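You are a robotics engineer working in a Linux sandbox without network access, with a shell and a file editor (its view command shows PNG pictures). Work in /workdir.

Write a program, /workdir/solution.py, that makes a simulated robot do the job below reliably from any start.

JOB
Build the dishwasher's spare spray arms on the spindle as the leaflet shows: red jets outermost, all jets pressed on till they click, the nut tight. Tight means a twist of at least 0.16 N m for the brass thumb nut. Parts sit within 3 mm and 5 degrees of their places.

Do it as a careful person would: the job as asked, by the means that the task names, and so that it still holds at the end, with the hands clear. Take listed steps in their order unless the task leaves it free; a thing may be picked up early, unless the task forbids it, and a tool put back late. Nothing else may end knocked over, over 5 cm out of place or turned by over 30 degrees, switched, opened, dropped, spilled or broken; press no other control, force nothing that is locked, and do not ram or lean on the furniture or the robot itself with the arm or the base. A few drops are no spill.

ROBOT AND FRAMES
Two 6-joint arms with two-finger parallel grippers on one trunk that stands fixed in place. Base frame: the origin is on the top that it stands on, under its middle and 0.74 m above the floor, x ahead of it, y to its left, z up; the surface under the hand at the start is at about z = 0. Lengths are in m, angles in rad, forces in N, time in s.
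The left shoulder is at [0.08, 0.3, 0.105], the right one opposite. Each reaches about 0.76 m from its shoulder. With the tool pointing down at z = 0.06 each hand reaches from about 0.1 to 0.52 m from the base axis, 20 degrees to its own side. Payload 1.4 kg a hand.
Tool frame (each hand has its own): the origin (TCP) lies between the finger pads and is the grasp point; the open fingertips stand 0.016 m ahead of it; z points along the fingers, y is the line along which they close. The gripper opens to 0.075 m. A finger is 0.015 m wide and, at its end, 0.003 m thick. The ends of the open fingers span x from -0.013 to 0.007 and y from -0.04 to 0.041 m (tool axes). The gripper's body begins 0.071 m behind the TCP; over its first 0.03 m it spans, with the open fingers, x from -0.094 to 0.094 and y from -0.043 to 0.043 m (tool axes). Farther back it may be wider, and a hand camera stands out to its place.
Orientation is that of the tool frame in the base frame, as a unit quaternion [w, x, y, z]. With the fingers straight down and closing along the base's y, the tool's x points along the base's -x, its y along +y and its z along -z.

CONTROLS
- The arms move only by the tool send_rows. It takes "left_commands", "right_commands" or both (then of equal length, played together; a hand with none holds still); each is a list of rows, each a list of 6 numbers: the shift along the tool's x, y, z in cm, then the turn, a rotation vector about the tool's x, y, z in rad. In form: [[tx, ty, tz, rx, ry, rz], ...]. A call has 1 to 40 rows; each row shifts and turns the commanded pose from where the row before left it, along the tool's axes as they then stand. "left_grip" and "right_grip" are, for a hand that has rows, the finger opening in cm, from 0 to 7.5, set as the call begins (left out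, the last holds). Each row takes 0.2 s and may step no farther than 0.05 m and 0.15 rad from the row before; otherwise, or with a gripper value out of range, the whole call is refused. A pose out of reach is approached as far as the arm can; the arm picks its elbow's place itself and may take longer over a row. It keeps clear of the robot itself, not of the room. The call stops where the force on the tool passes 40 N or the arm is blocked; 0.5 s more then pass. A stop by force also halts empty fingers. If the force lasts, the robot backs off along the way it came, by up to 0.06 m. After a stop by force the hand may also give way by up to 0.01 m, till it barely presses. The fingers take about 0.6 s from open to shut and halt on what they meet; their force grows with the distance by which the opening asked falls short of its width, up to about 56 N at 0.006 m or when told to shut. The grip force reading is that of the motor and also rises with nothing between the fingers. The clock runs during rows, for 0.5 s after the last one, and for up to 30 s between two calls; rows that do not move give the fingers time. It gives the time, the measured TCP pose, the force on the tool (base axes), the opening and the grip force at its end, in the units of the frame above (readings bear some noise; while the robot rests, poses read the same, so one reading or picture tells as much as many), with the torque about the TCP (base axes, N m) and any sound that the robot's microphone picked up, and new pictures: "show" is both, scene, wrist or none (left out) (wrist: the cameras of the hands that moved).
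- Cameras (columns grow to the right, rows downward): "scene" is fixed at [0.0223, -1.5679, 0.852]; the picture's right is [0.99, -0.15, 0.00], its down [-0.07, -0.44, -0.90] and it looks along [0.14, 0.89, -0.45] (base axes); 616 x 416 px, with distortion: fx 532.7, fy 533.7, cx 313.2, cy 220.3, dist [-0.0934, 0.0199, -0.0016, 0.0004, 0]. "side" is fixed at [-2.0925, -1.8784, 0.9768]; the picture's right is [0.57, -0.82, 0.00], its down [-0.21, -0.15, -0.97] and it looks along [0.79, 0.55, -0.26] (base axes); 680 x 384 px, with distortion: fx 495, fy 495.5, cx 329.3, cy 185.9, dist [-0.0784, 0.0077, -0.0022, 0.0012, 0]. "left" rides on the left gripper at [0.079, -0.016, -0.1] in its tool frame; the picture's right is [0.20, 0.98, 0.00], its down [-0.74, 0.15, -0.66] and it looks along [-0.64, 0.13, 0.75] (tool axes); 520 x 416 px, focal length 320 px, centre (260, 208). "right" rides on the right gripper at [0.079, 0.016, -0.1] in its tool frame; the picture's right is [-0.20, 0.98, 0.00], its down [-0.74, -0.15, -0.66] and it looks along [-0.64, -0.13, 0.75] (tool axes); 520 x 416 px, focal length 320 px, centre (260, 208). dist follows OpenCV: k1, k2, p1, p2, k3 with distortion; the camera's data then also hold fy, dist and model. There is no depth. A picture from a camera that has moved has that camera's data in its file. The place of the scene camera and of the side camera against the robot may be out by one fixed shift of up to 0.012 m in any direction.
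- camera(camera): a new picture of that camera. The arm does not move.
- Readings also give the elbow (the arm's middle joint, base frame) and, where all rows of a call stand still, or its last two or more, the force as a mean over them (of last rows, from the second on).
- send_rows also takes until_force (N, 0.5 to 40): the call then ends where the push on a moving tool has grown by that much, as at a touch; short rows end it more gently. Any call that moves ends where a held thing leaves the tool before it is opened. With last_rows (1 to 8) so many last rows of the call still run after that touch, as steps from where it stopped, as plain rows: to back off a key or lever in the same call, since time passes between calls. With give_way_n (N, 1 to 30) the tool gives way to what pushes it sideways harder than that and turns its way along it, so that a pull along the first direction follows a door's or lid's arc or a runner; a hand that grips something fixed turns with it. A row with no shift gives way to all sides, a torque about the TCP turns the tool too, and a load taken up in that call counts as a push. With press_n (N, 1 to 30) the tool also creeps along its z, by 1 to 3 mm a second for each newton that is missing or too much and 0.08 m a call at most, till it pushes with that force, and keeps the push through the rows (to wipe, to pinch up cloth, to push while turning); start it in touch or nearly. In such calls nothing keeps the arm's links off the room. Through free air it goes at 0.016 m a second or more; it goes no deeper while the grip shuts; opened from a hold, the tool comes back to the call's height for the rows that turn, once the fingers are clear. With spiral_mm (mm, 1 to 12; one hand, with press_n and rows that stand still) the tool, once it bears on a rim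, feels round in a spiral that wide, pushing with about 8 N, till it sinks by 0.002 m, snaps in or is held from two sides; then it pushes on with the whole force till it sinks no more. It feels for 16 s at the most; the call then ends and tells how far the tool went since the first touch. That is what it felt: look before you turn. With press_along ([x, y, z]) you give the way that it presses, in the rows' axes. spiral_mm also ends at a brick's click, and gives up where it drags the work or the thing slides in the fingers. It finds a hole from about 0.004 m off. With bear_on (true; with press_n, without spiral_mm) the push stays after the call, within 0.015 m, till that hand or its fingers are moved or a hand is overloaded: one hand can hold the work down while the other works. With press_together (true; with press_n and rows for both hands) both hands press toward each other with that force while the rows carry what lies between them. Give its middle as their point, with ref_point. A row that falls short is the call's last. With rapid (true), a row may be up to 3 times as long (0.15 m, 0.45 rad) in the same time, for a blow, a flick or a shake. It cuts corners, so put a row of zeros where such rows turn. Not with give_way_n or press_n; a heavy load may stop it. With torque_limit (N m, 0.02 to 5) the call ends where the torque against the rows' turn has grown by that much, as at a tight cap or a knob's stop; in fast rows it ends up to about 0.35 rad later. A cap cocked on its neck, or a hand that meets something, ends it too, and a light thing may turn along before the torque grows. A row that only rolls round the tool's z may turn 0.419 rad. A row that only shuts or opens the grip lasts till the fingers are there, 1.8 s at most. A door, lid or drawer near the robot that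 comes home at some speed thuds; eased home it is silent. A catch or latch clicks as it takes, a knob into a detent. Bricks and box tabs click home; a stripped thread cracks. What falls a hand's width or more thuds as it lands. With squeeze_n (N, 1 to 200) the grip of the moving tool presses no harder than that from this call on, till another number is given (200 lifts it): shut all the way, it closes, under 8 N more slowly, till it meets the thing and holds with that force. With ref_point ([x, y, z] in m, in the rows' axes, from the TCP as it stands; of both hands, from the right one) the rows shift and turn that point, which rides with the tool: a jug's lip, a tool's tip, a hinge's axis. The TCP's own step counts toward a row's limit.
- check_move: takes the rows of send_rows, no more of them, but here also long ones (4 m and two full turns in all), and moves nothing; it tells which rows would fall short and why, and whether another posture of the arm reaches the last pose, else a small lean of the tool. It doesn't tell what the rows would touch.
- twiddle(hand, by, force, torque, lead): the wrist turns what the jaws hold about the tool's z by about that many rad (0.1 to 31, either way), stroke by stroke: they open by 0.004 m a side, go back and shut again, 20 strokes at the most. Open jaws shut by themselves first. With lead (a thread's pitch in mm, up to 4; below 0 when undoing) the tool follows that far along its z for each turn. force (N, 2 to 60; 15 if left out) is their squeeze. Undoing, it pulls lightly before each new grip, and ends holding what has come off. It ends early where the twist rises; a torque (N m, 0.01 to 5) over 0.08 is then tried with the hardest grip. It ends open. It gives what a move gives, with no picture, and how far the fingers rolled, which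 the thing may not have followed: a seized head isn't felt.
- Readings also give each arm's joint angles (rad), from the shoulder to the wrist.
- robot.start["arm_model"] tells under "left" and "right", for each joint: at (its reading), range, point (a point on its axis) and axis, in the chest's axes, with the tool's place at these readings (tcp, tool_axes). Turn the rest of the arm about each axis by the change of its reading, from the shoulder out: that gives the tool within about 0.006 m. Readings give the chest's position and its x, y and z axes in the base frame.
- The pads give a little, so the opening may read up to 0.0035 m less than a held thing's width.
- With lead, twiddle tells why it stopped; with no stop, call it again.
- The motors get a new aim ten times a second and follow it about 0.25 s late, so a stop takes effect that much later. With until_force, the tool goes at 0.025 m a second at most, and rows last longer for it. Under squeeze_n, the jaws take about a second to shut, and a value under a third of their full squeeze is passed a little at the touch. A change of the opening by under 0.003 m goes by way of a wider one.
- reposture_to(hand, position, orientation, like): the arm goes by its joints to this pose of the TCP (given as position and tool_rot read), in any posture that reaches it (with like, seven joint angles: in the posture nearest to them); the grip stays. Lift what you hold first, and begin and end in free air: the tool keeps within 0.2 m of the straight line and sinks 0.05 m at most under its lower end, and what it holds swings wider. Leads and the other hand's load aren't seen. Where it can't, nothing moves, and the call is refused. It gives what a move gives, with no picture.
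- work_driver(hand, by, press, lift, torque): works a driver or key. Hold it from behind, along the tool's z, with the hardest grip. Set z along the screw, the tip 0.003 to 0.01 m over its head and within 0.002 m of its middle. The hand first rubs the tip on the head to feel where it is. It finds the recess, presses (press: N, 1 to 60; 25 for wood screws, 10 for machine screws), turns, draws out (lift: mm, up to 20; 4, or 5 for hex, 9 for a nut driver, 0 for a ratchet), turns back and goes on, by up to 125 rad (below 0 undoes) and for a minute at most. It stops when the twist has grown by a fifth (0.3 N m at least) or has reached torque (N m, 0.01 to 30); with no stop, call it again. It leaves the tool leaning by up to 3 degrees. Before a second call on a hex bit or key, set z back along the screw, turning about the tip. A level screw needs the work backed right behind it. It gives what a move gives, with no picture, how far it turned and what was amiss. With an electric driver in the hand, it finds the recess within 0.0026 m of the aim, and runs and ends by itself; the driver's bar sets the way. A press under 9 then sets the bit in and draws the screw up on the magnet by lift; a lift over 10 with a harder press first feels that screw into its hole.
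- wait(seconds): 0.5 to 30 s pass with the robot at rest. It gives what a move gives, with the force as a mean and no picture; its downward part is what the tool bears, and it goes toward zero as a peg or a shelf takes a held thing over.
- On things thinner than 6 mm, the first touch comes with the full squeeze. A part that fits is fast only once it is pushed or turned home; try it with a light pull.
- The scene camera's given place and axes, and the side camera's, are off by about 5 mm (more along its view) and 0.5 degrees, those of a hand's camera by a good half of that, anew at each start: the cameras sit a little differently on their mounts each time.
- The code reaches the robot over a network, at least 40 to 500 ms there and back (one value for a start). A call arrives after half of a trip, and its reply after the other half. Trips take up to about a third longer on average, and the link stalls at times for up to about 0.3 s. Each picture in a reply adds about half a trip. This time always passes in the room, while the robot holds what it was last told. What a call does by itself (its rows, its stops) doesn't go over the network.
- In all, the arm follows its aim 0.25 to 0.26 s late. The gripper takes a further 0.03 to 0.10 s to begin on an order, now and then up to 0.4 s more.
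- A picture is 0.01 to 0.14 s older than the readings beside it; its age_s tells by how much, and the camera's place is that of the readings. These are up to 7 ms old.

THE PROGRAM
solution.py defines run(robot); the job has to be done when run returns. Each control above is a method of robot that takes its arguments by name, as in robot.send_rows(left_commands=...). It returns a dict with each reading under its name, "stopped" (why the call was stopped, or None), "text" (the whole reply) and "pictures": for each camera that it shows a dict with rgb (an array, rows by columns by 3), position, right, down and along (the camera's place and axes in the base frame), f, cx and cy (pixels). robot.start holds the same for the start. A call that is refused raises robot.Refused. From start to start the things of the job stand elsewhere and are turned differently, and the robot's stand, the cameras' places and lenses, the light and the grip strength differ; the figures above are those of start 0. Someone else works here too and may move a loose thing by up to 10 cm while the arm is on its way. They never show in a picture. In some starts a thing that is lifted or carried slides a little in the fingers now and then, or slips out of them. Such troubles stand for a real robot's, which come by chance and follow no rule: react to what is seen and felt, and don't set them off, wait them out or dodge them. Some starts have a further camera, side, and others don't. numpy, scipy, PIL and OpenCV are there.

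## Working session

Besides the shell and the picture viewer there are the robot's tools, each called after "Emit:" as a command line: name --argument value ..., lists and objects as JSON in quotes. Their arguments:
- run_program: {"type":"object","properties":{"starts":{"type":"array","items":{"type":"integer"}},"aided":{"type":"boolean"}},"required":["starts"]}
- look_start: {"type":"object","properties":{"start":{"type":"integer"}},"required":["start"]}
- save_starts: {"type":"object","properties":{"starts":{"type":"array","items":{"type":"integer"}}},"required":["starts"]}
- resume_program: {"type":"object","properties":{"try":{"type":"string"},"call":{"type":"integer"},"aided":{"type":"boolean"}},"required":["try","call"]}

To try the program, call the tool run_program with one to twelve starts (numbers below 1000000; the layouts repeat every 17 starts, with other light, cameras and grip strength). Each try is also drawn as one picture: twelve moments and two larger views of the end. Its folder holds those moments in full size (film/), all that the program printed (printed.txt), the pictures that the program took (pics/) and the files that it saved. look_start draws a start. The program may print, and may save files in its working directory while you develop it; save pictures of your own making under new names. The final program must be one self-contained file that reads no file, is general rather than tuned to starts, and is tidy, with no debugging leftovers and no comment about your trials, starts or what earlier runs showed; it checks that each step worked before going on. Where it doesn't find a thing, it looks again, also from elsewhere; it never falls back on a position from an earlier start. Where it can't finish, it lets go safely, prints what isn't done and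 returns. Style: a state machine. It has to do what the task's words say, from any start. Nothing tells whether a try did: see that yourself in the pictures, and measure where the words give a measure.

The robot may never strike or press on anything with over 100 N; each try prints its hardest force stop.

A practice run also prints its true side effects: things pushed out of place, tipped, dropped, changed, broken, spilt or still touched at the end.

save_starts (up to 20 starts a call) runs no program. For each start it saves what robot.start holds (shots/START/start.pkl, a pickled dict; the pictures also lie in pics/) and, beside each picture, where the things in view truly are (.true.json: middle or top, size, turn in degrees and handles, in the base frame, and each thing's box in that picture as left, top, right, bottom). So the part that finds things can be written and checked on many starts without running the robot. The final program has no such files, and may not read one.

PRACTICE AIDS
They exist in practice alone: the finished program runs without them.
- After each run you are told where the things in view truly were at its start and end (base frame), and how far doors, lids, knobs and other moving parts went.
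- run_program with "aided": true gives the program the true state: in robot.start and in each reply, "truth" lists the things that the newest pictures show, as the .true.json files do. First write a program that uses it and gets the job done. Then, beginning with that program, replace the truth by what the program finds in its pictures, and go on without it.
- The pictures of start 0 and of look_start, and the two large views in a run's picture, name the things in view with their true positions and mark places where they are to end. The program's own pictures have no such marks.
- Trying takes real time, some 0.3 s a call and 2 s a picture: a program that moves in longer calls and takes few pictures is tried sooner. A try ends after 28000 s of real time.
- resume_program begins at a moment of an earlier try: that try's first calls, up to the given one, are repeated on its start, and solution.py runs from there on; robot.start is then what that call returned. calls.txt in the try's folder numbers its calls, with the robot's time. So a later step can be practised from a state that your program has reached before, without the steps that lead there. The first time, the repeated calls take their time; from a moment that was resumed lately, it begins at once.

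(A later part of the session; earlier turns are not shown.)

```bash
cd /workdir; head -c 28000 src/g_job.py
```

```text
# ---------------------------------------------------------------------------- the job

# Joint postures that together show the bench in reach of a hand; the last is out of the other's way.
SURVEY = np.array([
    [0.0, -0.4, 2.0, 1.1, 1.2, -1.3], [0.8, 0.0, 1.7, 1.4, 1.9, -1.6], [0.7, -0.1, 1.8, 1.35, 1.6, 0.0],
    [0.7, -0.6, 2.1, 1.1, 1.9, 1.2], [0.9, 0.4, 1.0, 1.4, 1.9, 0.9], [0.4, 0.4, 1.2, 1.3, 1.4, 1.3],
    [0.4, 0.2, 1.4, 1.4, 1.3, 1.7], [0.7, 0.2, 1.4, 1.3, 1.2, 1.8], [0.6, -0.1, 1.6, 1.4, 1.3, 1.9],
    [0.3, -0.3, 1.9, 1.4, 1.2, 1.5], [-0.2, 0.0, 1.7, 1.3, 1.1, 1.4], [-0.5, 0.4, 1.1, 1.2, 1.2, 1.8],
    [-0.6, 0.2, 1.1, 1.4, 1.2, 1.9], [-0.7, 0.1, 1.4, 1.4, 1.2, 1.8], [-1.1, -0.3, 1.9, 1.4, 1.1, 1.7],
    [-1.0, -0.2, 1.7, 1.4, 1.2, 1.3], [-1.3, -0.4, 2.0, 1.4, 1.3, 1.8], [-1.4, -0.1, 1.8, 1.4, 1.3, 1.0],
    [-0.9, -0.2, 1.8, 1.4, 1.57, 0.0]])
PARK = SURVEY[-1]
JOINT_STEP = 0.14
AWKWARD = 2.5            # a carry that costs more is better made by way of a free spot
# Where a jet is sent till it clicks: height over its seat and shift along the bar. The soft arm makes
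# about 0.5 N of each millimetre. The sweeps find a nipple that was missed; the last steps lift it off again.
PRESSING = np.array([(-2, 0), (-6, 0), (-10, 0), (-14, 0), (3, 0), (3, 5), (3, -5), (2, 0), (-6, 0), (-14, 0),
                     (2, 0), (2, 8), (2, -8), (2, 0), (-8, 0), (-16, 0), (-22, 0),
                     (-8, 0), (0, 0), (4, 0), (8, 0), (12, 0)]) * 1e-3
RUBS = (0.0, 0.005, 0.009)       # how widely a part that doesn't slide on feels for the spindle, try by try


class Stuck(Exception):
    """The job can't go on."""


class Job:
    """The state machine. Each state is a method that returns the next one."""

    def __init__(self, robot):
        self.robot = robot
        self.hands = [Hand(robot, side) for side in ("right", "left")]
        self.bench = Bench(self.hands)
        self.hand = self.hands[0]        # the one at work
        self.window = {}                 # for each hand, a picture masked by its open fingers only
        self.plan = None
        self.hold = None                 # of the part in the hand
        self.cleared = set()             # things that need no moving aside
        self.doubted = []                # places where a hand came and did not see its part
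        self.wanted = None               # weights over the bench of where to search
        self.turning = None
        self.nut_seat = None             # where the hand has to take the nut's foot
        self.lead = np.zeros(3)          # how far the hand is sent beyond it
        self.tight = False
        self.tries = Counter()

    def run(self):
        state = self.survey
        while state is not None:
            try:
                state = state()
            except (Halted, self.robot.Refused) as reason:
                print("stopped:", reason)
                state = self.recover if state != self.give_up else None
            except Stuck as reason:
                print("can't go on:", reason)
                state = self.give_up if state != self.give_up else None
        undone = [kind.name for kind in PARTS if self.bench.missing(kind)] + ["tightening the nut"] * (not self.tight)
        print("not done: " + ", ".join(undone) if undone else "done")

    @property
    def step(self):
        return len(self.bench.stack) + len(self.bench.jets)

    @property
    def nut(self):
        """Where the nut's foot is, on the thread."""
        return self.nut_seat + self.bench.proud * UP

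    def count(self, what, most):
        """Counts a try at something, within the present step of the leaflet."""
        key = what, self.step
        self.tries[key] += 1
        if self.tries[key] > most:
            raise Stuck(f"too many tries at {what}")
        return self.tries[key]

    # -- moving and looking

    def use(self, hand):
        """Makes this the hand at work, with the other one out of its way."""
        if hand is not self.hand:
            self.park()
            self.hand = hand

    def park(self):
        if np.abs(self.hand.aim - PARK).max() > 0.01:
            self.travel(joints=PARK, opening=OPEN)

    def travel(self, pose=None, joints=None, opening=None):
        """Takes the hand up, across, and down to a pose (or to a posture in the open)."""
        hand, obstacles = self.hand, Obstacles(self.bench, self.hand)
        up = column(Body(hand, hand.opening, self.hold), obstacles, *hand.planned(hand.aim), hand.aim)
        body = Body(hand, hand.opening if opening is None else opening, self.hold)
        corners = route(body, obstacles, up[-1], joints if pose is None else column(body, obstacles, *pose)[-1])
        if corners is None:
            raise Halted("no clear way")
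        if len(up) > 1:
            hand.glide(up[1:])
        hand.sag = hand.sag / 2
        legs = [polyline([a, b], JOINT_STEP) for a, b in zip(corners, corners[1:]) if a is not b]
        path = np.vstack([np.vstack([leg, leg[-1]]) for leg in legs])
        hand.follow(path, rest=1, opening=opening)
        hand.anchor()
        if pose is not None and np.linalg.norm(hand.settle(*pose, 0.004, 0.003, tries=2, spacing=0.01)) > 0.012:
            hand.abandon_move()
            hand.anchor()
            raise Halted("the arm strays from its way")

    def held_corners(self):
        position, axes = self.hand.now()
        return None if self.hold is None else position + self.hold.corners() @ axes.T

    def look(self, expected=None):
        shot = self.hand.shot()
        self.bench.observe(shot, self.held_corners(), expected)
        self.bench.adjust(2)
        return shot.locate()

    def look_at(self, points, weights):
        """Takes a picture from where it shows the most of these points."""
        view = plan_view(self.bench, self.window, points, weights, self.count("looking", 60))
        if view is None:
            raise Stuck("no place to look from")
        self.use(view[0])
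        self.travel(joints=view[1], opening=OPEN)
        return self.look()

    def rise(self, opening):
        """Lets go, and goes straight up as far as is needed and possible."""
        hand = self.hand
        hand.grip(opening)
        self.hold = None
        hand.glide(column(Body(hand, opening), Obstacles(self.bench, hand), *hand.planned(hand.aim), hand.aim), 6)

    def measure_hold(self, shot, loose):
        """Corrects the hold by where a picture shows the part. Gives the shift, or None if it doesn't sit as it should."""
        hold, kind = self.hold, self.hold.kind
        position, axes = self.hand.pose(shot.prepare().joints)
        upward, pivot = axes @ hold.axes[:, 2], position + axes @ GRASP_POINT
        top = position + axes @ hold.foot + kind.height * upward
        fitted, quality = trace_part(shot, kind, top, 0.006, upward, 0.03)
        swings = [] if kind.is_jet else [rotation(angle * axes[:, 1]) for angle in (-0.3, 0.3)]
        swung = [trace_part(shot, kind, pivot + turn @ (top - pivot), 0.006, turn @ upward, 0.03)[1] for turn in swings]
        if quality < 0.52 or max(swung, default=0) > quality + 0.03:
            return None
        shift = shot.shift_onto(shot.project(fitted), top, loose)
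        hold.foot = hold.foot + shift @ axes
        hold.foot[1] = np.clip(hold.foot[1], -0.0008, 0.0008)
        if kind.is_arm:
            yaw = hold.yaw(axes)
            found, score = bar_yaw(shot, kind, top + shift, yaw + np.radians(np.arange(-20, 20, 0.4)))
            if score > 0.4:
                hold.axes = hold.axes @ rotation((found - yaw) * UP)
        return shift

    def sight_goal(self, shot):
        """Where the held part's foot has to go, as this hand sees it from close by."""
        bench, goal = self.bench, self.plan.goal
        if goal.nipple:
            (arm, distance), top = goal.nipple, bench.nipple(*goal.nipple)
            pixel, swing = find_nipple(shot, arm, top), 15 * distance * level(bench.yaws[arm] + np.pi / 2)
            return top - NIPPLE * UP + (0 if pixel is None else shot.shift_onto(pixel, top, swing))
        foot, last = bench.axis(self.hold.kind.seat), bench.spindle.sightings[-1]
        if last.joints is not shot.joints:
            return foot
        return foot + shot.shift_onto(last.bearing * shot.focal + shot.centre, bench.spindle.top + last.lift * UP)

    def holding(self):
        """Whether the fingers are as far apart as the planned hold has them."""
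        return -0.004 < self.hand.opening - self.plan.hold.width < 0.002

    def held_foot(self):
        position, axes = self.hand.now()
        return position + axes @ self.hold.foot

    def over_goal(self, height, offset=0.0):
        """The tool's pose that has the held part's foot this far above its goal."""
        return self.hold.tool_pose(self.plan.goal.foot + height * UP + offset, self.plan.place_yaw)

    def rub(self, radius):
        """Slides the held part lightly round its goal in a widening spiral, so that its hole finds what it rests on."""
        shares = np.linspace(0, 1, 56)[1:]
        offsets = radius * shares[:, None] * level(7 * np.pi * shares)
        height = (self.held_foot() - self.plan.goal.foot)[2] - 0.003
        self.hand.glide(self.hand.solve(*self.over_goal(height, offsets), self.hand.aim)[0])

    # -- states: finding out

    def survey(self):
        self.count("the survey", 3)
        for hand in self.hands:
            if np.abs(hand.aim - hand.chain.home).max() < 0.05:
                lifts = hand.now()[0] + np.array([[0, 0, 0.02], [0, 0, 0.04], [-0.01, 0, 0.06]])
                hand.follow(hand.solve(lifts, tool_axes(0.0, np.array([0.05, 0.2, 0.35])), hand.joints)[0])
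                hand.anchor()
        self.hands[1].follow(polyline([self.hands[1].aim, PARK], JOINT_STEP))
        shots = []
        for hand in self.hands:
            for posture in SURVEY:
                hand.follow(polyline([hand.aim, posture], JOINT_STEP), rest=2)
                shots.append(hand.shot())
            self.window[hand] = copy(shots[-1]).prepare()
            self.window[hand].clear = cv2.erode(self.window[hand].clear, np.ones((41, 41)), borderValue=0)
        return self.choose if self.bench.survey(shots) else self.survey

    def search(self):
        """Looks where a part is most likely to be, and wherever no picture has shown the bench yet."""
        points = self.bench.axis(0) + BENCH_GRID
        if self.wanted is None:
            self.wanted = self.bench.unseen + 0.02
            if self.doubted:
                self.wanted += 4 * np.exp(-(np.linalg.norm((points - self.doubted[-1])[:, :2], axis=1) / 0.1) ** 2)
            self.wanted *= (np.min([np.linalg.norm(points - h.chain.shoulder, axis=1) for h in self.hands], 0) < 0.66) & \
                (points[:, 0] > 0.03)
        shot = self.look_at(points, self.wanted)
        self.wanted *= np.where(shot.shows(points), 0.15, 1)
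        self.wanted *= np.where(replace(self.window[self.hand], place=shot.place, axes=shot.axes).shows(points), 0.6, 1)
        return self.choose

    def choose(self):
        """Decides what comes next."""
        bench = self.bench
        kind = next((kind for kind in PARTS if bench.missing(kind)), None)
        if kind is None:
            return self.inspect if self.tight else self.reach_nut
        if not bench.loose(kind):
            return self.search
        if kind is WIDE and any(len(bench.loose(k)) < bench.missing(k) for k in PARTS) and self.tries["stocktaking"] < 8:
            self.tries["stocktaking"] += 1
            return self.search
        self.wanted = None
        self.count("the " + kind.name, 40)
        if kind is WIDE and self.plan_clearing():
            return self.fetch
        tolerance = 0.035 if kind in (BUSH, NUT) else 0.15
        astray = [arm for arm in bench.yaws if abs(bench.astray(arm)) > tolerance and self.tries[arm, kind] < 4]
        later = bench.foreseen(kind) if astray else bench
        self.plan = plan_fitting(later, bench.loose(kind)[:bench.missing(kind)], goals_for(later, kind))
        leaning = bench.leans(self.plan.thing)
        if self.plan.cost > AWKWARD or leaning:
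            relay = plan_relay(bench, self.plan.thing, self.plan.goal.nipple)
            if relay is not None and (relay.cost < self.plan.cost or leaning):
                self.plan = relay
                return self.fetch
        if self.plan.cost == np.inf:
            return self.unblock
        if astray:
            self.tries[astray[0], kind] += 1
            self.turning = astray[0], bench.astray(astray[0])
            return self.turn_arm
        return self.fetch

    def unblock(self):
        """No hand can get at a part: looks at it closely, then turns the arms away or moves a neighbour aside."""
        bench, thing = self.bench, self.plan.thing
        if self.count(f"getting at the {thing.kind.name}", 10) % 3 != 1:
            yaws = plan_unblocking(bench, [thing])
            if yaws is not None:
                self.turning = max(((arm, yaws[arm] - bench.yaws[arm]) for arm in yaws), key=lambda turn: abs(turn[1]))
                return self.turn_arm
            for other in sorted(bench.loose(), key=thing.gap):
                if other is not thing and thing.gap(other) < 0.06 and (relay := plan_relay(bench, other)) is not None:
                    self.plan = relay
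                    return self.fetch
        self.look_at(circle(thing.top, 0.03, count=8)[0], np.ones(8))
        return self.choose

    def plan_clearing(self):
        """Plans to move aside a part that the arms would hinder once they are on. False if there is none."""
        for kind in PARTS[PARTS.index(WIDE) + 1:]:
            later = self.bench.foreseen(kind)
            things = [thing for thing in self.bench.loose(kind)[:kind.count] if thing not in self.cleared]
            plans = carries(later, things, goals_for(later, kind)) if things else {}
            for thing in things:
                cost = min(plan.cost for plan in plans.values() if plan.thing is thing)
                self.plan = plan_relay(self.bench, thing) if cost > AWKWARD else None
                if self.plan is not None and self.plan.cost < cost + 1:
                    return True
                self.cleared.add(thing)
        return False

    # -- states: carrying

    def fetch(self):
        """Goes above the part, and makes sure that it still lies there."""
        plan, thing = self.plan, self.plan.thing
        self.use(plan.hand)
        top, yaw = thing.top.copy(), thing.yaw
        self.travel(plan.hold.tool_pose(thing.foot + HOVER * UP, plan.pick_yaw), opening=plan.opening)
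        shot = self.look(thing)
        if not thing.seen_in(shot.joints) and all(np.linalg.norm(top - place) > 0.01 for place in self.doubted):
            print(f"the {thing.kind.name} isn't where it was")
            self.doubted.append(top)
            self.bench.strike_off(thing)
            return self.choose
        joints = self.hand.solve(*plan.hold.tool_pose(thing.foot, plan.pick_yaw))[0]
        clear = Obstacles(self.bench, self.hand, thing).clearance(*Body(self.hand, plan.opening).at(joints))
        if np.linalg.norm(thing.top - top) > 0.005 or abs(wrap(thing.yaw - yaw, np.pi)) > 0.1 or clear < 0.001:
            return self.choose
        return self.grasp

    def grasp(self):
        hand, plan, thing = self.hand, self.plan, self.plan.thing
        position, axes = plan.hold.tool_pose(thing.foot, plan.pick_yaw)
        hand.settle(position + (thing.kind.height - thing.kind.grip + 0.002) * UP, axes, 0.002, 0.003, tries=2)
        arrived = hand.settle(position, axes, 0.0012, 0.0012, tries=4)[2] < 0.004
        position, axes = hand.now()
        if arrived:
            hand.grip(0)
        self.bench.strike_off(thing)
        if not self.holding():
            print(f"the fingers didn't get the {thing.kind.name}")
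            self.doubted.append(thing.top)
            self.rise(plan.opening)
            self.look()
            return self.choose
        self.hold = replace(plan.hold, foot=(thing.foot - position) @ axes * [1, 0, 1], lean=0.0,
                            axes=axes.T @ rotation(plan.pick_yaw * UP) @ rotation([plan.hold.lean, 0, 0]))
        plan.hold = replace(plan.hold, lean=0.0)
        self.measure_hold(hand.shot(), 0.8 * UP)
        return self.carry

    def carry(self):
        """Brings the part above its goal, and looks at both."""
        self.count("carrying", 30)
        plan, kind = self.plan, self.hold.kind
        if plan.goal.nipple:
            plan.goal.foot = self.bench.nipple(*plan.goal.nipple) - NIPPLE * UP
        cost, plan.place_yaw = place_options(self.bench, self.hand, [self.hold], plan.goal)[0]
        if cost == np.inf:
            return self.find_spot
        planned = plan.goal.foot
        self.travel(self.over_goal(plan.goal.hover))
        shot = self.look()
        if not self.holding():
            return self.recover
        shift = self.measure_hold(shot, 2 * UP)
        if plan.goal.aside:
            return self.put_down
        if shift is None:
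            print(f"the {kind.name} has shifted in the fingers")
            return self.find_spot
        plan.goal.foot = self.sight_goal(shot)
        if np.linalg.norm(plan.goal.foot - planned) > 0.01:
            return self.carry
        return self.press if kind.is_jet else self.start_nut if kind is NUT else self.thread

    def find_spot(self):
        """The part can't be fitted as it is held, so it is to be put down."""
        for spot in free_spots(self.bench, self.hold.kind):
            if place_options(self.bench, self.hand, [self.hold], spot)[0][0] < np.inf:
                self.plan.goal = spot
                return self.carry
        raise Stuck("no free spot on the mat")

    def put_down(self):
        kind, foot = self.hold.kind, self.plan.goal.foot
        self.hand.settle(*self.over_goal(0.0), 0.003, 0.0012, tries=2, spacing=0.004)
        self.rise(2 * kind.radius + ROOMY)
        self.look()
        if all(np.linalg.norm(thing.foot - foot) > 0.02 for thing in self.bench.loose(kind)):
            self.doubted.append(foot)
        return self.choose

    # -- states: fitting

    def thread(self):
        """Lowers a part over the spindle's tip and shoulder to its seat."""
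        hand, kind, bench = self.hand, self.hold.kind, self.bench
        hand.settle(*self.over_goal(SPINDLE_TIP + 0.004 - kind.seat), 0.001, 0.003)
        for height in (0.102 - kind.seat, 0.092 - kind.seat, 0.003):
            for radius in RUBS:
                sag = hand.sag
                if radius:
                    self.rub(radius)
                if hand.settle(*self.over_goal(height), 0.002, 0.003, tries=2)[2] < 0.004:
                    break
                hand.sag = sag
            else:
                print(f"the {kind.name} doesn't slide down")
                return self.back_off("threading")
        if not self.holding():
            return self.recover
        bench.stack.append(kind)
        if kind.is_arm:
            bench.yaws[kind] = self.plan.place_yaw
        self.rise(2 * kind.radius + ROOMY)
        return self.check_stack

    def back_off(self, what):
        """Lifts a part that didn't go on, for another try; each second time, it is put down and gripped anew."""
        self.hand.glide(self.hand.line(*self.over_goal(self.plan.goal.hover), 0.005))
        return self.carry if self.count(what, 11) % 2 else self.find_spot

    def check_stack(self):
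        """Makes sure by a picture that the last part sits on the spindle."""
        bench, shot = self.bench, self.look()
        top = bench.axis(bench.stack_sections()[-1][2])
        for _ in range(3):
            if bench.spindle.seen_in(shot.joints):
                return self.choose
            shot = self.look_at(circle(top, 0.02, count=8)[0] + 0.01 * UP, np.ones(8))
        if not bench.spindle.seen_in(shot.joints):
            print(f"the {bench.stack[-1].name} isn't on the spindle")
            bench.yaws.pop(bench.stack.pop(), None)
            self.tight = False
            self.doubted.append(top)
        return self.choose

    def press(self):
        """Presses a jet onto its nipple till it clicks."""
        hand, kind, goal = self.hand, self.hold.kind, self.plan.goal
        along = np.sign(goal.nipple[1]) * level(self.bench.yaws[goal.nipple[0]])
        # The arm tips outward under the push, and slanted fingers let the jet sit back a little.
        goal.foot = goal.foot + 0.0007 * (along + level(heading_of(hand.now()[1])))
        hand.heard.clear()
        hand.settle(*self.over_goal(NIPPLE + 0.003), 0.001, 0.002)
        for height, shift in PRESSING:
            if not hand.hears("snap"):
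                hand.glide(hand.line(*self.over_goal(height, shift * along), 0.002), calming=3)
        if not hand.hears("snap"):
            print(f"the {kind.name} didn't click")
            return self.back_off("pressing")
        self.bench.jets[goal.nipple] = kind
        position, axes = hand.now()
        hand.glide(hand.line(position - max((self.held_foot() - goal.foot)[2], 0) * UP, axes, 0.005))
        self.rise(2 * kind.radius + ROOMY)
        self.look()
        return self.choose

    def turn_arm(self):
        """Turns an arm on the spindle, with a finger on each side of its bar."""
        bench, (arm, angle) = self.bench, self.turning
        self.count("turning the arms", 20)
        for angle in np.clip(angle, -0.8, 0.8) * np.array([1, 0.5, 0.25]):
            if (found := plan_turn(bench, arm, angle)) is not None:
                break
        else:
            print(f"no hand can turn the {arm.name} just now")
            return self.choose
        (hand, hold), target, foot = found, bench.yaws[arm] + angle, bench.axis(arm.seat)
        self.use(hand)
        planned, width = bench.yaws[arm], 2 * arm.half_width
        self.travel(hold.tool_pose(foot + 0.03 * UP, planned), opening=width + ROOMY)
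        self.look()
        if abs(bench.yaws[arm] - planned) > 0.06:
            return self.choose
        hand.settle(*hold.tool_pose(foot, bench.yaws[arm]), 0.002, 0.002, tries=2)
        arc = np.linspace(bench.yaws[arm], target, int(abs(angle) / 0.04) + 3)
        hand.glide(hand.solve(*hold.tool_pose(foot, np.r_[[arc[0]] * 3, arc]), hand.aim)[0], opening=width + 0.002)
        hand.settle(*hold.tool_pose(foot, target), 0.001, 0.003, tries=2)
        bench.yaws[arm] = target
        self.rise(width + ROOMY)
        self.look()
        return self.choose

    def nut_arc(self, hold, foot, turn):
        """Joint waypoints that take the hand round the nut, to this far clockwise from a stroke's beginning."""
        done = wrap(self.plan.place_yaw - hold.yaw(self.hand.planned(self.hand.aim)[1]))
        turns = np.linspace(done, turn, int(abs(turn - done) / 0.12) + 2)[1:]
        return self.hand.solve(*hold.tool_pose(foot, self.plan.place_yaw - turns))[0]

    def start_nut(self):
        """Presses the nut lightly on the spindle's tip, and turns it till the thread takes it."""
        hand, foot, on_tip = self.hand, self.plan.goal.foot, SPINDLE_TIP - NUT.seat

        def sunk():
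            return (self.held_foot() - foot)[2] < on_tip - 0.002

        hand.settle(*self.over_goal(on_tip + 0.004), 0.0008, 0.002)
        for radius in RUBS:
            if radius:
                self.rub(radius)
            hand.glide(hand.line(*self.over_goal(on_tip - 0.009), 0.002), calming=3)
            if sunk():
                break
        hand.follow(self.nut_arc(self.hold, foot + (on_tip - 0.013) * UP, YAWS[STROKE]), rest=1)
        if not sunk():
            print("the thread didn't take the nut")
            hand.follow(self.nut_arc(self.hold, foot + (on_tip - 0.004) * UP, -0.1))
            return self.back_off("starting the nut")
        self.nut_seat = foot + (self.held_foot() - foot) * [0.5, 0.5, 0]
        self.bench.stack.append(NUT)
        self.bench.proud = NUT_CATCHES - NUT.seat
        self.hold = None
        hand.glide(hand.line(*hand.now(), 0.005))
        return self.screw

    def reach_nut(self):
        """Brings the open fingers round the nut on its thread again."""
        plan = self.plan
        self.use(plan.hand)
        self.travel(plan.hold.tool_pose(self.nut + 0.02 * UP, plan.place_yaw), opening=2 * NUT.radius + ROOMY)
        self.hand.settle(*plan.hold.tool_pose(self.nut, plan.place_yaw))
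        return self.screw

    def regrip_nut(self):
        """Opens, goes back to a stroke's beginning, and learns how far the hand trails on that way."""
        hand, hold = self.hand, self.plan.hold
        hand.follow(np.vstack([[hand.aim] * 3, self.nut_arc(hold, self.nut + self.lead, 0.0)]), rest=1,
                    opening=2 * NUT.radius + ROOMY)
        position, axes = hand.now()
        miss = position + axes @ hold.foot - self.nut
        self.lead = np.clip(self.lead - 0.4 * miss, -0.005, 0.005)
        if np.abs(miss).max() > 0.003:
            sag = hand.sag
            hand.settle(*hold.tool_pose(self.nut, self.plan.place_yaw), 0.0025, 0.002)
            hand.sag = sag
        return miss

    def screw(self):
        """Runs the nut down by one stroke, with a grip that slips when it bears."""
        hand = self.hand
        self.count("screwing the nut down", 45)
        self.bench.proud = max(0.0, self.bench.proud - NUT_PITCH * YAWS[STROKE] / (2 * np.pi))
        self.regrip_nut()
        stroke = self.nut_arc(self.plan.hold, self.nut, YAWS[STROKE])
        hand.follow(np.vstack([[hand.aim] * 5, stroke]), rest=1, opening=0, squeeze_n=35)
        if not self.holding():
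            raise Halted("the fingers lost the nut")
        return self.tighten if hand.twist > 0.24 else self.screw

    def tighten(self):
        """Turns the nut on with the full grip, a little at a time, till the twist is well over what is asked."""
        self.regrip_nut()
        self.hand.grip(0)
        for turn in np.arange(0.055, 1.1, 0.055):
            self.hand.follow(self.nut_arc(self.plan.hold, self.nut, turn), rest=2)
            if self.hand.twist > 0.45:
                self.tight, self.bench.proud = True, 0.0
                self.rise(2 * NUT.radius + ROOMY)
                return self.check_stack
        return self.screw

    # -- states: ending

    def inspect(self):
        """A last look at how the arms stand."""
        bench = self.bench
        for arm in reversed(bench.yaws):
            while arm not in bench.arms_seen:
                swings = [0.0] if self.count(f"seeing the {arm.name}", 16) % 2 else [0.0, 0.8, 1.6, 2.4]
                points = [bench.nipple(arm, d, bench.yaws[arm] + swing) for d in arm.nipples for swing in swings]
                self.look_at(points + 0.012 * UP, np.ones(len(points)))
            if abs(bench.astray(arm)) > 0.02 and self.tries[arm, None] < 4:
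                self.tries[arm, None] += 1
                self.turning = arm, bench.astray(arm)
                return self.turn_arm
        self.park()
        return None

    def recover(self):
        """After a stop or a slip: finds out what the hand holds, and goes on from there."""
        self.count("recovering", 10)
        if self.bench.spindle is None:
            return self.survey
        self.hand.sag = np.zeros(6)
        if self.hold is not None and self.holding():
            return self.carry
        if self.hold is not None:
            print(f"the {self.hold.kind.name} has slipped from the fingers")
            self.doubted.append(self.held_foot())
        self.rise(min(OPEN, max(self.hand.opening + SNUG, 0.045 if NUT in self.bench.stack else 0.03)))
        if NUT in self.bench.stack:
            return self.check_stack
        self.look()
        return self.choose

    def give_up(self):
        """Puts down what the hand holds, and takes it clear."""
        self.tries.clear()
        if self.hold is not None:
            self.find_spot()
            self.carry
```

```bash
cd /workdir; tail -c 400 src/g_job.py; cat src/c_parts.py src/d_vision.py
```

```text
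self):
        """Puts down what the hand holds, and takes it clear."""
        self.tries.clear()
        if self.hold is not None:
            self.find_spot()
            self.carry()
            self.put_down()
        if self.bench.spindle is not None:
            self.rise(min(OPEN, self.hand.opening + SNUG))
            self.park()
        return None


def run(robot):
    Job(robot).run()


# ---------------------------------------------------------------------------- the kit

@dataclass(frozen=True)
class Kind:
    """A kind of part: a round body with a hole, and for the two arms a bar with nipples."""
    name: str
    radius: float
    height: float
    hole: float
    count: int = 1
    seat: float = 0.0            # height of its foot once it is built in
    grip: float = 0.003          # how far above its foot the fingers end
    half_length: float = 0.0
    half_width: float = 0.0
    half_top: float = 0.0        # the bar's sides are rounded; its flat top is this wide
    nipples: tuple = ()
    nipple_radius: float = 0.0
    shades: tuple = (0, 256)     # how bright a grey part's top may look

    @property
    def is_arm(self):
        return self.half_length > 0

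    @property
    def is_jet(self):
        return self.count > 1

    @property
    def sections(self):
        """Its round body as cylinders: the radius, and the heights of both ends above its foot."""
        if self.is_jet:
            return (self.radius, 0.0005, 0.007), (0.92 * self.radius, 0.007, 0.011), (0.55 * self.radius, 0.0146, 0.015)
        if self is NUT:
            return (0.0094, 0.0, 0.005), (self.radius, 0.005, self.height)
        return ((self.radius, 0.0, self.height),)


MAT = 0.003
NIPPLE = 0.008                   # how far a nipple stands up from its bar
SPINDLE = Kind("spindle", 0.045, 0.006, 0.0175, shades=(25, 125))
SPINDLE_SECTIONS = ((0.045, 0.003, 0.009), (0.0175, 0.009, 0.029), (0.0067, 0.029, 0.099), (0.004, 0.099, 0.111))
SPINDLE_TIP = 0.111
RING = Kind("slide ring", 0.0171, 0.009, 0.007, seat=0.029, grip=0.0015, shades=(120, 256))
WIDE = Kind("wide wash arm", 0.0219, 0.026, 0.007, seat=0.038, grip=0.008, half_length=0.149, half_width=0.014,
            half_top=0.012, nipples=(-0.131, -0.093, -0.055, 0.055, 0.093, 0.131), nipple_radius=0.004, shades=(60, 200))
BLUE = Kind("blue wash jet", 0.009, 0.015, 0.002, count=4, grip=0.0045)
RED = Kind("red drive jet", 0.009, 0.015, 0.002, count=2, grip=0.0045)
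BUSH = Kind("spacer bush", 0.0127, 0.016, 0.008, seat=0.064, shades=(10, 105))
THIN = Kind("thin rinse arm", 0.0158, 0.020, 0.007, seat=0.080, grip=0.004, half_length=0.13, half_width=0.008,
            half_top=0.0075, nipples=(-0.112, -0.061, 0.061, 0.112), nipple_radius=0.0026, shades=(60, 200))
YELLOW = Kind("yellow rinse jet", 0.007, 0.015, 0.0016, count=4, grip=0.0045)
NUT = Kind("brass thumb nut", 0.0157, 0.015, 0.004, seat=0.100, grip=0.005)
PARTS = (RING, WIDE, BLUE, RED, BUSH, THIN, YELLOW, NUT)
WANTED_YAW = {WIDE: np.pi / 2, THIN: 0.0}
JET_PLACES = {BLUE: [(WIDE, d) for d in WIDE.nipples[1:-1]],
              RED: [(WIDE, WIDE.nipples[0]), (WIDE, WIDE.nipples[-1])],
              YELLOW: [(THIN, d) for d in THIN.nipples]}
NUT_PITCH, NUT_CATCHES = 0.00125, 0.1065      # the height of its foot when the thread takes it


# ---------------------------------------------------------------------------- finding things in a picture

def colour_masks(rgb):
    red, green, blue = np.moveaxis(rgb.astype(np.float32) + 4, -1, 0)
    return {BLUE: (blue > 1.25 * green) & (blue > 1.7 * red),
            RED: (red > 1.6 * green) & (red > 1.5 * blue),
            YELLOW: (green > 1.6 * blue) & (red > 0.95 * green) & (red < 1.6 * green)}


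def is_mat(rgb):
    red, green, blue = np.moveaxis(rgb.astype(np.float32) + 4, -1, 0)
    return (green > 1.12 * red) & (green * green > 1.25 * red * blue) & (green > 0.95 * blue)


def circle(centre, radius, axis=UP, count=32):
    """Points on a circle, and its tangents there."""
    first = unit(np.cross(axis, [0.0, 1.0, 0.0] if abs(axis[1]) < 0.9 else [1.0, 0.0, 0.0]))
    angles = np.linspace(0, 2 * np.pi, count, endpoint=False)[:, None]
    outward = np.cos(angles) * first + np.sin(angles) * np.cross(axis, first)
    return centre + radius * outward, np.cross(axis, outward)


def find_dot(shot, point, radius, reach):
    """The darkest dot of this radius within `reach` of a point: its pixel and its contrast."""
    pixel, scale = shot.project(point), shot.scale(point)
    blur = max(0.7, 0.62 * radius * scale * np.sqrt(shot.steepness(point)))
    half = int(reach * scale + 5 * blur + 3)
    if not shot.sees(pixel):
        return pixel, 0.0
    patch = cv2.getRectSubPix(shot.tones.max(2), (2 * half + 1,) * 2, tuple(pixel.tolist()))
    contrast = cv2.GaussianBlur(patch, (0, 0), 1.8 * blur) - cv2.GaussianBlur(patch, (0, 0), blur)
    rows, columns = np.mgrid[-half:half + 1, -half:half + 1]
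    peaks = (contrast == cv2.dilate(contrast, None)) & (np.hypot(rows, columns) <= reach * scale + 1)
    if not peaks.any():
        return pixel, 0.0
    row, column = np.unravel_index(np.where(peaks, contrast, -9).argmax(), contrast.shape)
    fine = [0.5 * (a - c) / min(a + c - 2 * b, -1e-9)
            for a, b, c in (contrast[row, column - 1:column + 2], contrast[row - 1:row + 2, column])]
    return pixel + [column - half, row - half] + fine, float(contrast[row, column])


def find_nipple(shot, arm, top):
    """The pixel of a nipple's top, a dark bore in a bright dome on a dark post; None if it isn't seen."""
    toward = shot.place - top
    rim = arm.nipple_radius * level(np.arctan2(toward[1], toward[0]) + np.array([-0.7, 0, 0.7]))
    probes = np.array([top + 0.1 * rim, top + 0.75 * rim - 0.0007 * UP, top + rim - 0.0045 * UP])
    steps = np.linspace(-0.004, 0.004, 41) * shot.scale(top)
    shifts = np.stack(np.meshgrid(steps, steps), -1).reshape(-1, 2)
    pixels = shot.project(probes)[:, :, None] + shifts
    grey = cv2.GaussianBlur(shot.tones.mean(2), (0, 0), 0.0003 * shot.scale(top))
    bore, dome, post = sample(grey, pixels).mean(1)
    score = np.sqrt(np.maximum(dome - bore, 0) * np.maximum(dome - post, 0)) * shot.sees(pixels[0, 1])
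    return shot.project(top) + shifts[score.argmax()] if score.max() > 0.55 else None


def blobs(shot):
    """Patches in a jet's colour and of about its size: kind, middle if it lies on the bench, pixels."""
    height, width = shot.rgb.shape[:2]
    for kind, mask in colour_masks(shot.rgb).items():
        mask = cv2.morphologyEx(mask.astype(np.uint8), cv2.MORPH_CLOSE, np.ones((3, 3)))
        for outline in cv2.findContours(mask, cv2.RETR_EXTERNAL, cv2.CHAIN_APPROX_NONE)[0]:
            if len(outline) < 20:
                continue
            hull = cv2.convexHull(outline)
            moments, pixels = cv2.moments(hull), outline[:, 0].astype(float)
            if moments["m00"] < 40 or pixels.min() < 1 or (pixels.max(0) > [width - 2, height - 2]).any():
                continue
            middle = shot.at_height(np.array([moments["m10"], moments["m01"]]) / moments["m00"], 0.009)
            rims = [circle(middle + dz * UP, r * kind.radius, count=16)[0]
                    for r, dz in ((1, -0.007), (1, 0.005), (0.5, 0.008))]
            expected = cv2.contourArea(cv2.convexHull(np.float32(shot.project(np.vstack(rims)))))
            if shot.steepness(middle) > 0.4 and 0.6 < moments["m00"] / expected < 1.4 \
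                    and cv2.contourArea(outline) > 0.75 * moments["m00"]:
                yield kind, middle, pixels


def find_jets(shot):
    """Upright jets, by their colour and the dark orifice on top."""
    for kind, middle, _ in blobs(shot):
        pixel, contrast = find_dot(shot, middle + 0.008 * UP, kind.hole, 0.004)
        if contrast > 0.04:
            yield kind, pixel, contrast


def outline(shot, foot, sections, hole=0.0, axis=UP):
    """The visible edges of a stack of cylinders (radius, from, to): points and tangents."""
    across = unit(np.cross(axis, shot.place - foot))
    edges = [circle(foot + sections[-1][2] * axis, hole, axis, 24)] if hole else []
    for radius, low, high in sections:
        count = int(np.clip(radius * 2400, 16, 64))
        edges += [circle(foot + level_ * axis, radius, axis, count) for level_ in (low, high)]
        for side, level_ in product((-1, 1), np.arange(low + 0.002, high - 0.001, 0.003)):
            edges.append(([foot + level_ * axis + side * radius * across], [axis]))
    points, tangents = (np.concatenate(part) for part in zip(*edges))
    toward = points[:, None] - foot + unit(shot.place - points)[:, None] * np.geomspace(0.001, 0.13, 24)[:, None]
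    along = toward @ axis
    out = np.linalg.norm(toward - along[..., None] * axis, axis=-1)
    hidden = np.any([(out < radius - 2e-4) & (along > low) & (along < high) for radius, low, high in sections], (0, 2))
    return points[~hidden], tangents[~hidden]


def trace(shot, points, tangents, anchor, reach, depth=0.06):
    """Shifts model edges onto the picture's edges, by up to `reach` across the line of sight and
    a share `depth` along it. Gives the anchor's new place and the share of the edges found."""
    pixels = shot.project(points)
    visible = shot.sees(pixels)
    if visible.mean() < 0.4:
        return anchor, 0.0
    points, tangents, pixels = points[visible], tangents[visible], pixels[visible]
    normals = unit(shot.project(points + 1e-4 * tangents) - pixels)[:, ::-1] * [1, -1]
    scale = shot.scale(anchor)
    moves = np.array([shot.axes[:, 0] / scale, shot.axes[:, 1] / scale, (anchor - shot.place) * depth / 3])
    gains = np.stack([((shot.project(points + move) - pixels) * normals).sum(1) for move in moves], 1)
    span = int(np.ceil(reach * scale))
    width = int(1.5 * span + 3 * np.abs(gains[:, 2]).max()) + 3
    offsets = np.arange(-width, width + 0.1, 0.5)
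    lines = pixels[:, None] + offsets[:, None] * normals[:, None]
    slope = np.linalg.norm(sample(shot.tones, lines + normals[:, None]) - sample(shot.tones, lines - normals[:, None]), axis=2)
    slope *= sample(cv2.erode(shot.clear, None, borderValue=0), lines)
    before, after = np.roll(slope, 1, 1), np.roll(slope, -1, 1)
    strength = ((slope >= before) & (slope > after)) * slope ** 2 / (slope ** 2 + 0.09 ** 2)
    places = offsets + 0.25 * (before - after) / np.minimum(before + after - 2 * slope, -1e-6)
    votes = cv2.GaussianBlur(strength, (9, 1), 1.6)
    steps = np.arange(-span, span + 1)
    trials = np.stack(np.meshgrid(steps, steps, np.arange(-3, 4)), -1).reshape(-1, 3)
    index = np.rint(2 * (trials @ gains.T + width)).astype(int).clip(0, len(offsets) - 1)
    shift = trials[votes[np.arange(len(points)), index].sum(1).argmax()].astype(float)
    for _ in range(4):
        miss = places - (gains @ shift)[:, None]
        weight = strength * np.exp(-0.5 * (miss / max(0.9, 0.0006 * scale)) ** 2)
        miss, weight = (np.take_along_axis(a, weight.argmax(1)[:, None], 1)[:, 0] for a in (miss, weight))
        shift += np.linalg.solve(gains.T * weight @ gains + 0.05 * np.eye(3), gains.T @ (weight * miss))
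    return anchor + shift @ moves, float(weight.mean())


def trace_part(shot, kind, top, reach, axis=UP, depth=0.06):
    """Fits a round part near where the middle of its top is thought to be."""
    if kind is SPINDLE:
        edges = outline(shot, top - 0.009 * UP, SPINDLE_SECTIONS[:2])
    else:
        edges = outline(shot, top - kind.height * axis, kind.sections, kind.hole, axis)
    return trace(shot, *edges, top, reach, depth)


def top_colour(shot, kind, top):
    pixels = shot.project(circle(top, (kind.radius + kind.hole) / 2)[0])
    colours = sample(shot.rgb, pixels[shot.sees(pixels)]).astype(float)
    middle = np.median(colours, 0)
    return middle, np.percentile(np.abs(colours - middle).max(1), 75) / (middle.mean() + 20)


def circle_kernels(radius):
    """Kernels that sum, round a circle, how well the edges run along it."""
    size = int(radius + 3)
    rows, columns = np.mgrid[-size:size + 1, -size:size + 1].astype(np.float32)
    ring = np.exp(-0.5 * ((np.hypot(rows, columns) - radius) / 0.7) ** 2)
    angle = 2 * np.arctan2(rows, columns)
    return ring * np.cos(angle) / ring.sum(), ring * np.sin(angle) / ring.sum()


def round_candidates(shot, kinds, cell=0.0015, half=0.36, z=0.018):
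    """Places where a view from above shows a part's two concentric circles."""
    ticks = np.arange(-half, half, cell)
    grid = np.stack(np.broadcast_arrays(shot.place[0] + ticks, shot.place[1] + ticks[:, None], z), -1)
    pixels = shot.project(grid)
    valid = (shot.sees(pixels) & (shot.steepness(grid) > 0.45)).astype(np.uint8)
    left, top, width, height = cv2.boundingRect(valid)
    if min(width, height) < 30:
        return
    grid, pixels, valid = (a[top:top + height, left:left + width] for a in (grid, pixels, valid))
    above = sample(shot.tones, pixels)
    dx, dy = cv2.Sobel(above, -1, 1, 0) / 4, cv2.Sobel(above, -1, 0, 1) / 4
    xx, yy, xy = ((a * b) @ np.ones(3, np.float32) for a, b in ((dx, dx), (dy, dy), (dx, dy)))
    gain = cv2.erode(valid, None) / (xx + yy + np.float32(0.12 ** 2))
    field_ = (xx - yy) * gain, 2 * xy * gain

    def roundness(radius):
        return sum(cv2.filter2D(f, -1, k) for f, k in zip(field_, circle_kernels(radius / cell)))

    for kind in kinds:
        top_z = kind.height + MAT
        zoom = (shot.place[2] - z) / (shot.place[2] - top_z)
        score = roundness(kind.radius * zoom)
        if kind is not SPINDLE:
            score = np.sqrt(np.maximum(score, 0) * np.maximum(roundness(kind.hole * zoom), 0))
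        rows, columns = np.nonzero((score == cv2.dilate(score, np.ones((15, 15)))) & (score > 0.3))
        for i in np.argsort(-score[rows, columns])[:3]:
            yield kind, shot.at_height(pixels[rows[i], columns[i]], top_z), score[rows[i], columns[i]]


def colour_fits(shot, kind, top, evenness):
    """Whether the top of what lies here has this part's colour."""
    if shot.sees(shot.project(circle(top, (kind.radius + kind.hole) / 2)[0])).mean() < 0.4:
        return False
    colour, spread = top_colour(shot, kind, top)
    red, green, blue = colour + 4
    if kind is NUT:
        return spread < 1.6 * evenness and 0.95 < red / green < 1.6 and blue < 0.92 * green
    darkest, brightest = kind.shades
    grey = colour.min() + 12 > 0.75 * colour.max()
    return grey and darkest < colour.mean() < brightest and spread < evenness * (2.5 if kind is SPINDLE else 1)


def bar_yaw(shot, kind, top, yaws):
    """Which of these turns about its hub puts an arm's long edges on the picture's, and how well."""
    distances = np.arange(kind.radius + 0.008, kind.half_length, 0.005)
    along, across = level(yaws)[:, None], level(yaws + np.pi / 2)[:, None]
    middle = top - NIPPLE * UP + along * np.r_[-distances, distances][:, None]
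    near = np.sign(((shot.place - middle) * across).sum(-1, keepdims=True)) * kind.half_top * across
    strengths, visible = [], True
    for edge in (middle + near, middle - near, middle + near - (kind.height - NIPPLE) * UP):
        pixels = shot.project(edge)
        normals = unit(shot.project(edge + 1e-4 * along) - pixels)[..., ::-1] * [1, -1]
        spacing = np.maximum(1.0, 0.0007 * shot.scale(edge))[..., None]
        tones = np.stack([sample(shot.tones, pixels + i * spacing * normals) for i in range(-2, 3)])
        slope = np.linalg.norm(tones[2:] - tones[:-2], axis=-1)
        slope = 0.7 * slope.max(0) + 0.3 * slope[1]
        strengths.append(slope ** 2 / (slope ** 2 + 0.15 ** 2))
        visible = visible & shot.sees(pixels + 3 * normals) & shot.sees(pixels - 3 * normals) & (shot.steepness(edge) > 0.3)
    first, second, third = (np.sum(a * visible, 1) / (visible.sum(1) + 5) for a in strengths)
    score = np.sqrt(second * (np.maximum(first, third) + first + third) / 3)
    best = score.argmax()
    offsets = wrap(yaws - yaws[best], np.pi)
    weight = np.maximum(score - 0.85 * score[best], 1e-9) * (np.abs(offsets) < 0.07)
    return yaws[best] + weight @ offsets / weight.sum(), float(score[best])


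def find_fingertips(shots):
    """Pixels of the two open fingertips, in what stays the same over one hand's pictures."""
    place, axes = shots[0].hand.mount
    local = (FINGERTIPS - place) @ axes
    tips = []
    for column, row in (local[:, :2] / local[:, 2:] * shots[0].focal + shots[0].centre - [32, 28]).astype(int):
        steady = np.percentile([s.rgb[row:row + 64, column:column + 64].mean(2) for s in shots], 70, axis=0)
        steady = cv2.resize(np.float32(steady), None, fx=4, fy=4, interpolation=cv2.INTER_CUBIC)
        dark = np.uint8(steady < (np.percentile(steady, 4) + np.percentile(steady[:128], 30)) / 2)
        count, labels, stats, _ = cv2.connectedComponentsWithStats(cv2.morphologyEx(dark, cv2.MORPH_OPEN, np.ones((5, 5))))
        if count < 2:
            return None
        finger = 1 + stats[1:, cv2.CC_STAT_AREA].argmax()
        top = stats[finger, cv2.CC_STAT_TOP]
        rows, columns = np.nonzero(labels[top:top + 12] == finger)
        tips.append([column + (columns.mean() + 0.5) / 4 - 0.5, row + (top + rows.mean() + 0.5) / 4 - 0.5])
    return np.array(tips)


def find_round(shot, kind, top, expected=False):
    """A round part or an arm's hub near this place: its pixel, the fit's quality and its yaw.
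    Of an expected part a good outline is proof enough, whatever shadows fall on it."""
    if not expected and not colour_fits(shot, kind, top, 0.3):
        return None
    fitted, quality = trace_part(shot, kind, top, 0.003)
    sure = expected and quality > 0.66
    if not sure and (quality < (0.52 if kind is SPINDLE else 0.57) or not colour_fits(shot, kind, fitted, 0.14)):
        return None
    pixel, yaw = shot.project(fitted), 0.0
    if kind.is_arm or kind is RING:
        yaw, bar = bar_yaw(shot, kind if kind.is_arm else THIN, shot.at_height(pixel, top[2]), np.radians(np.arange(180)))
        if (bar > (0.33 if sure and kind.is_arm else 0.47)) != kind.is_arm:
            return None
    return pixel, quality, yaw
```

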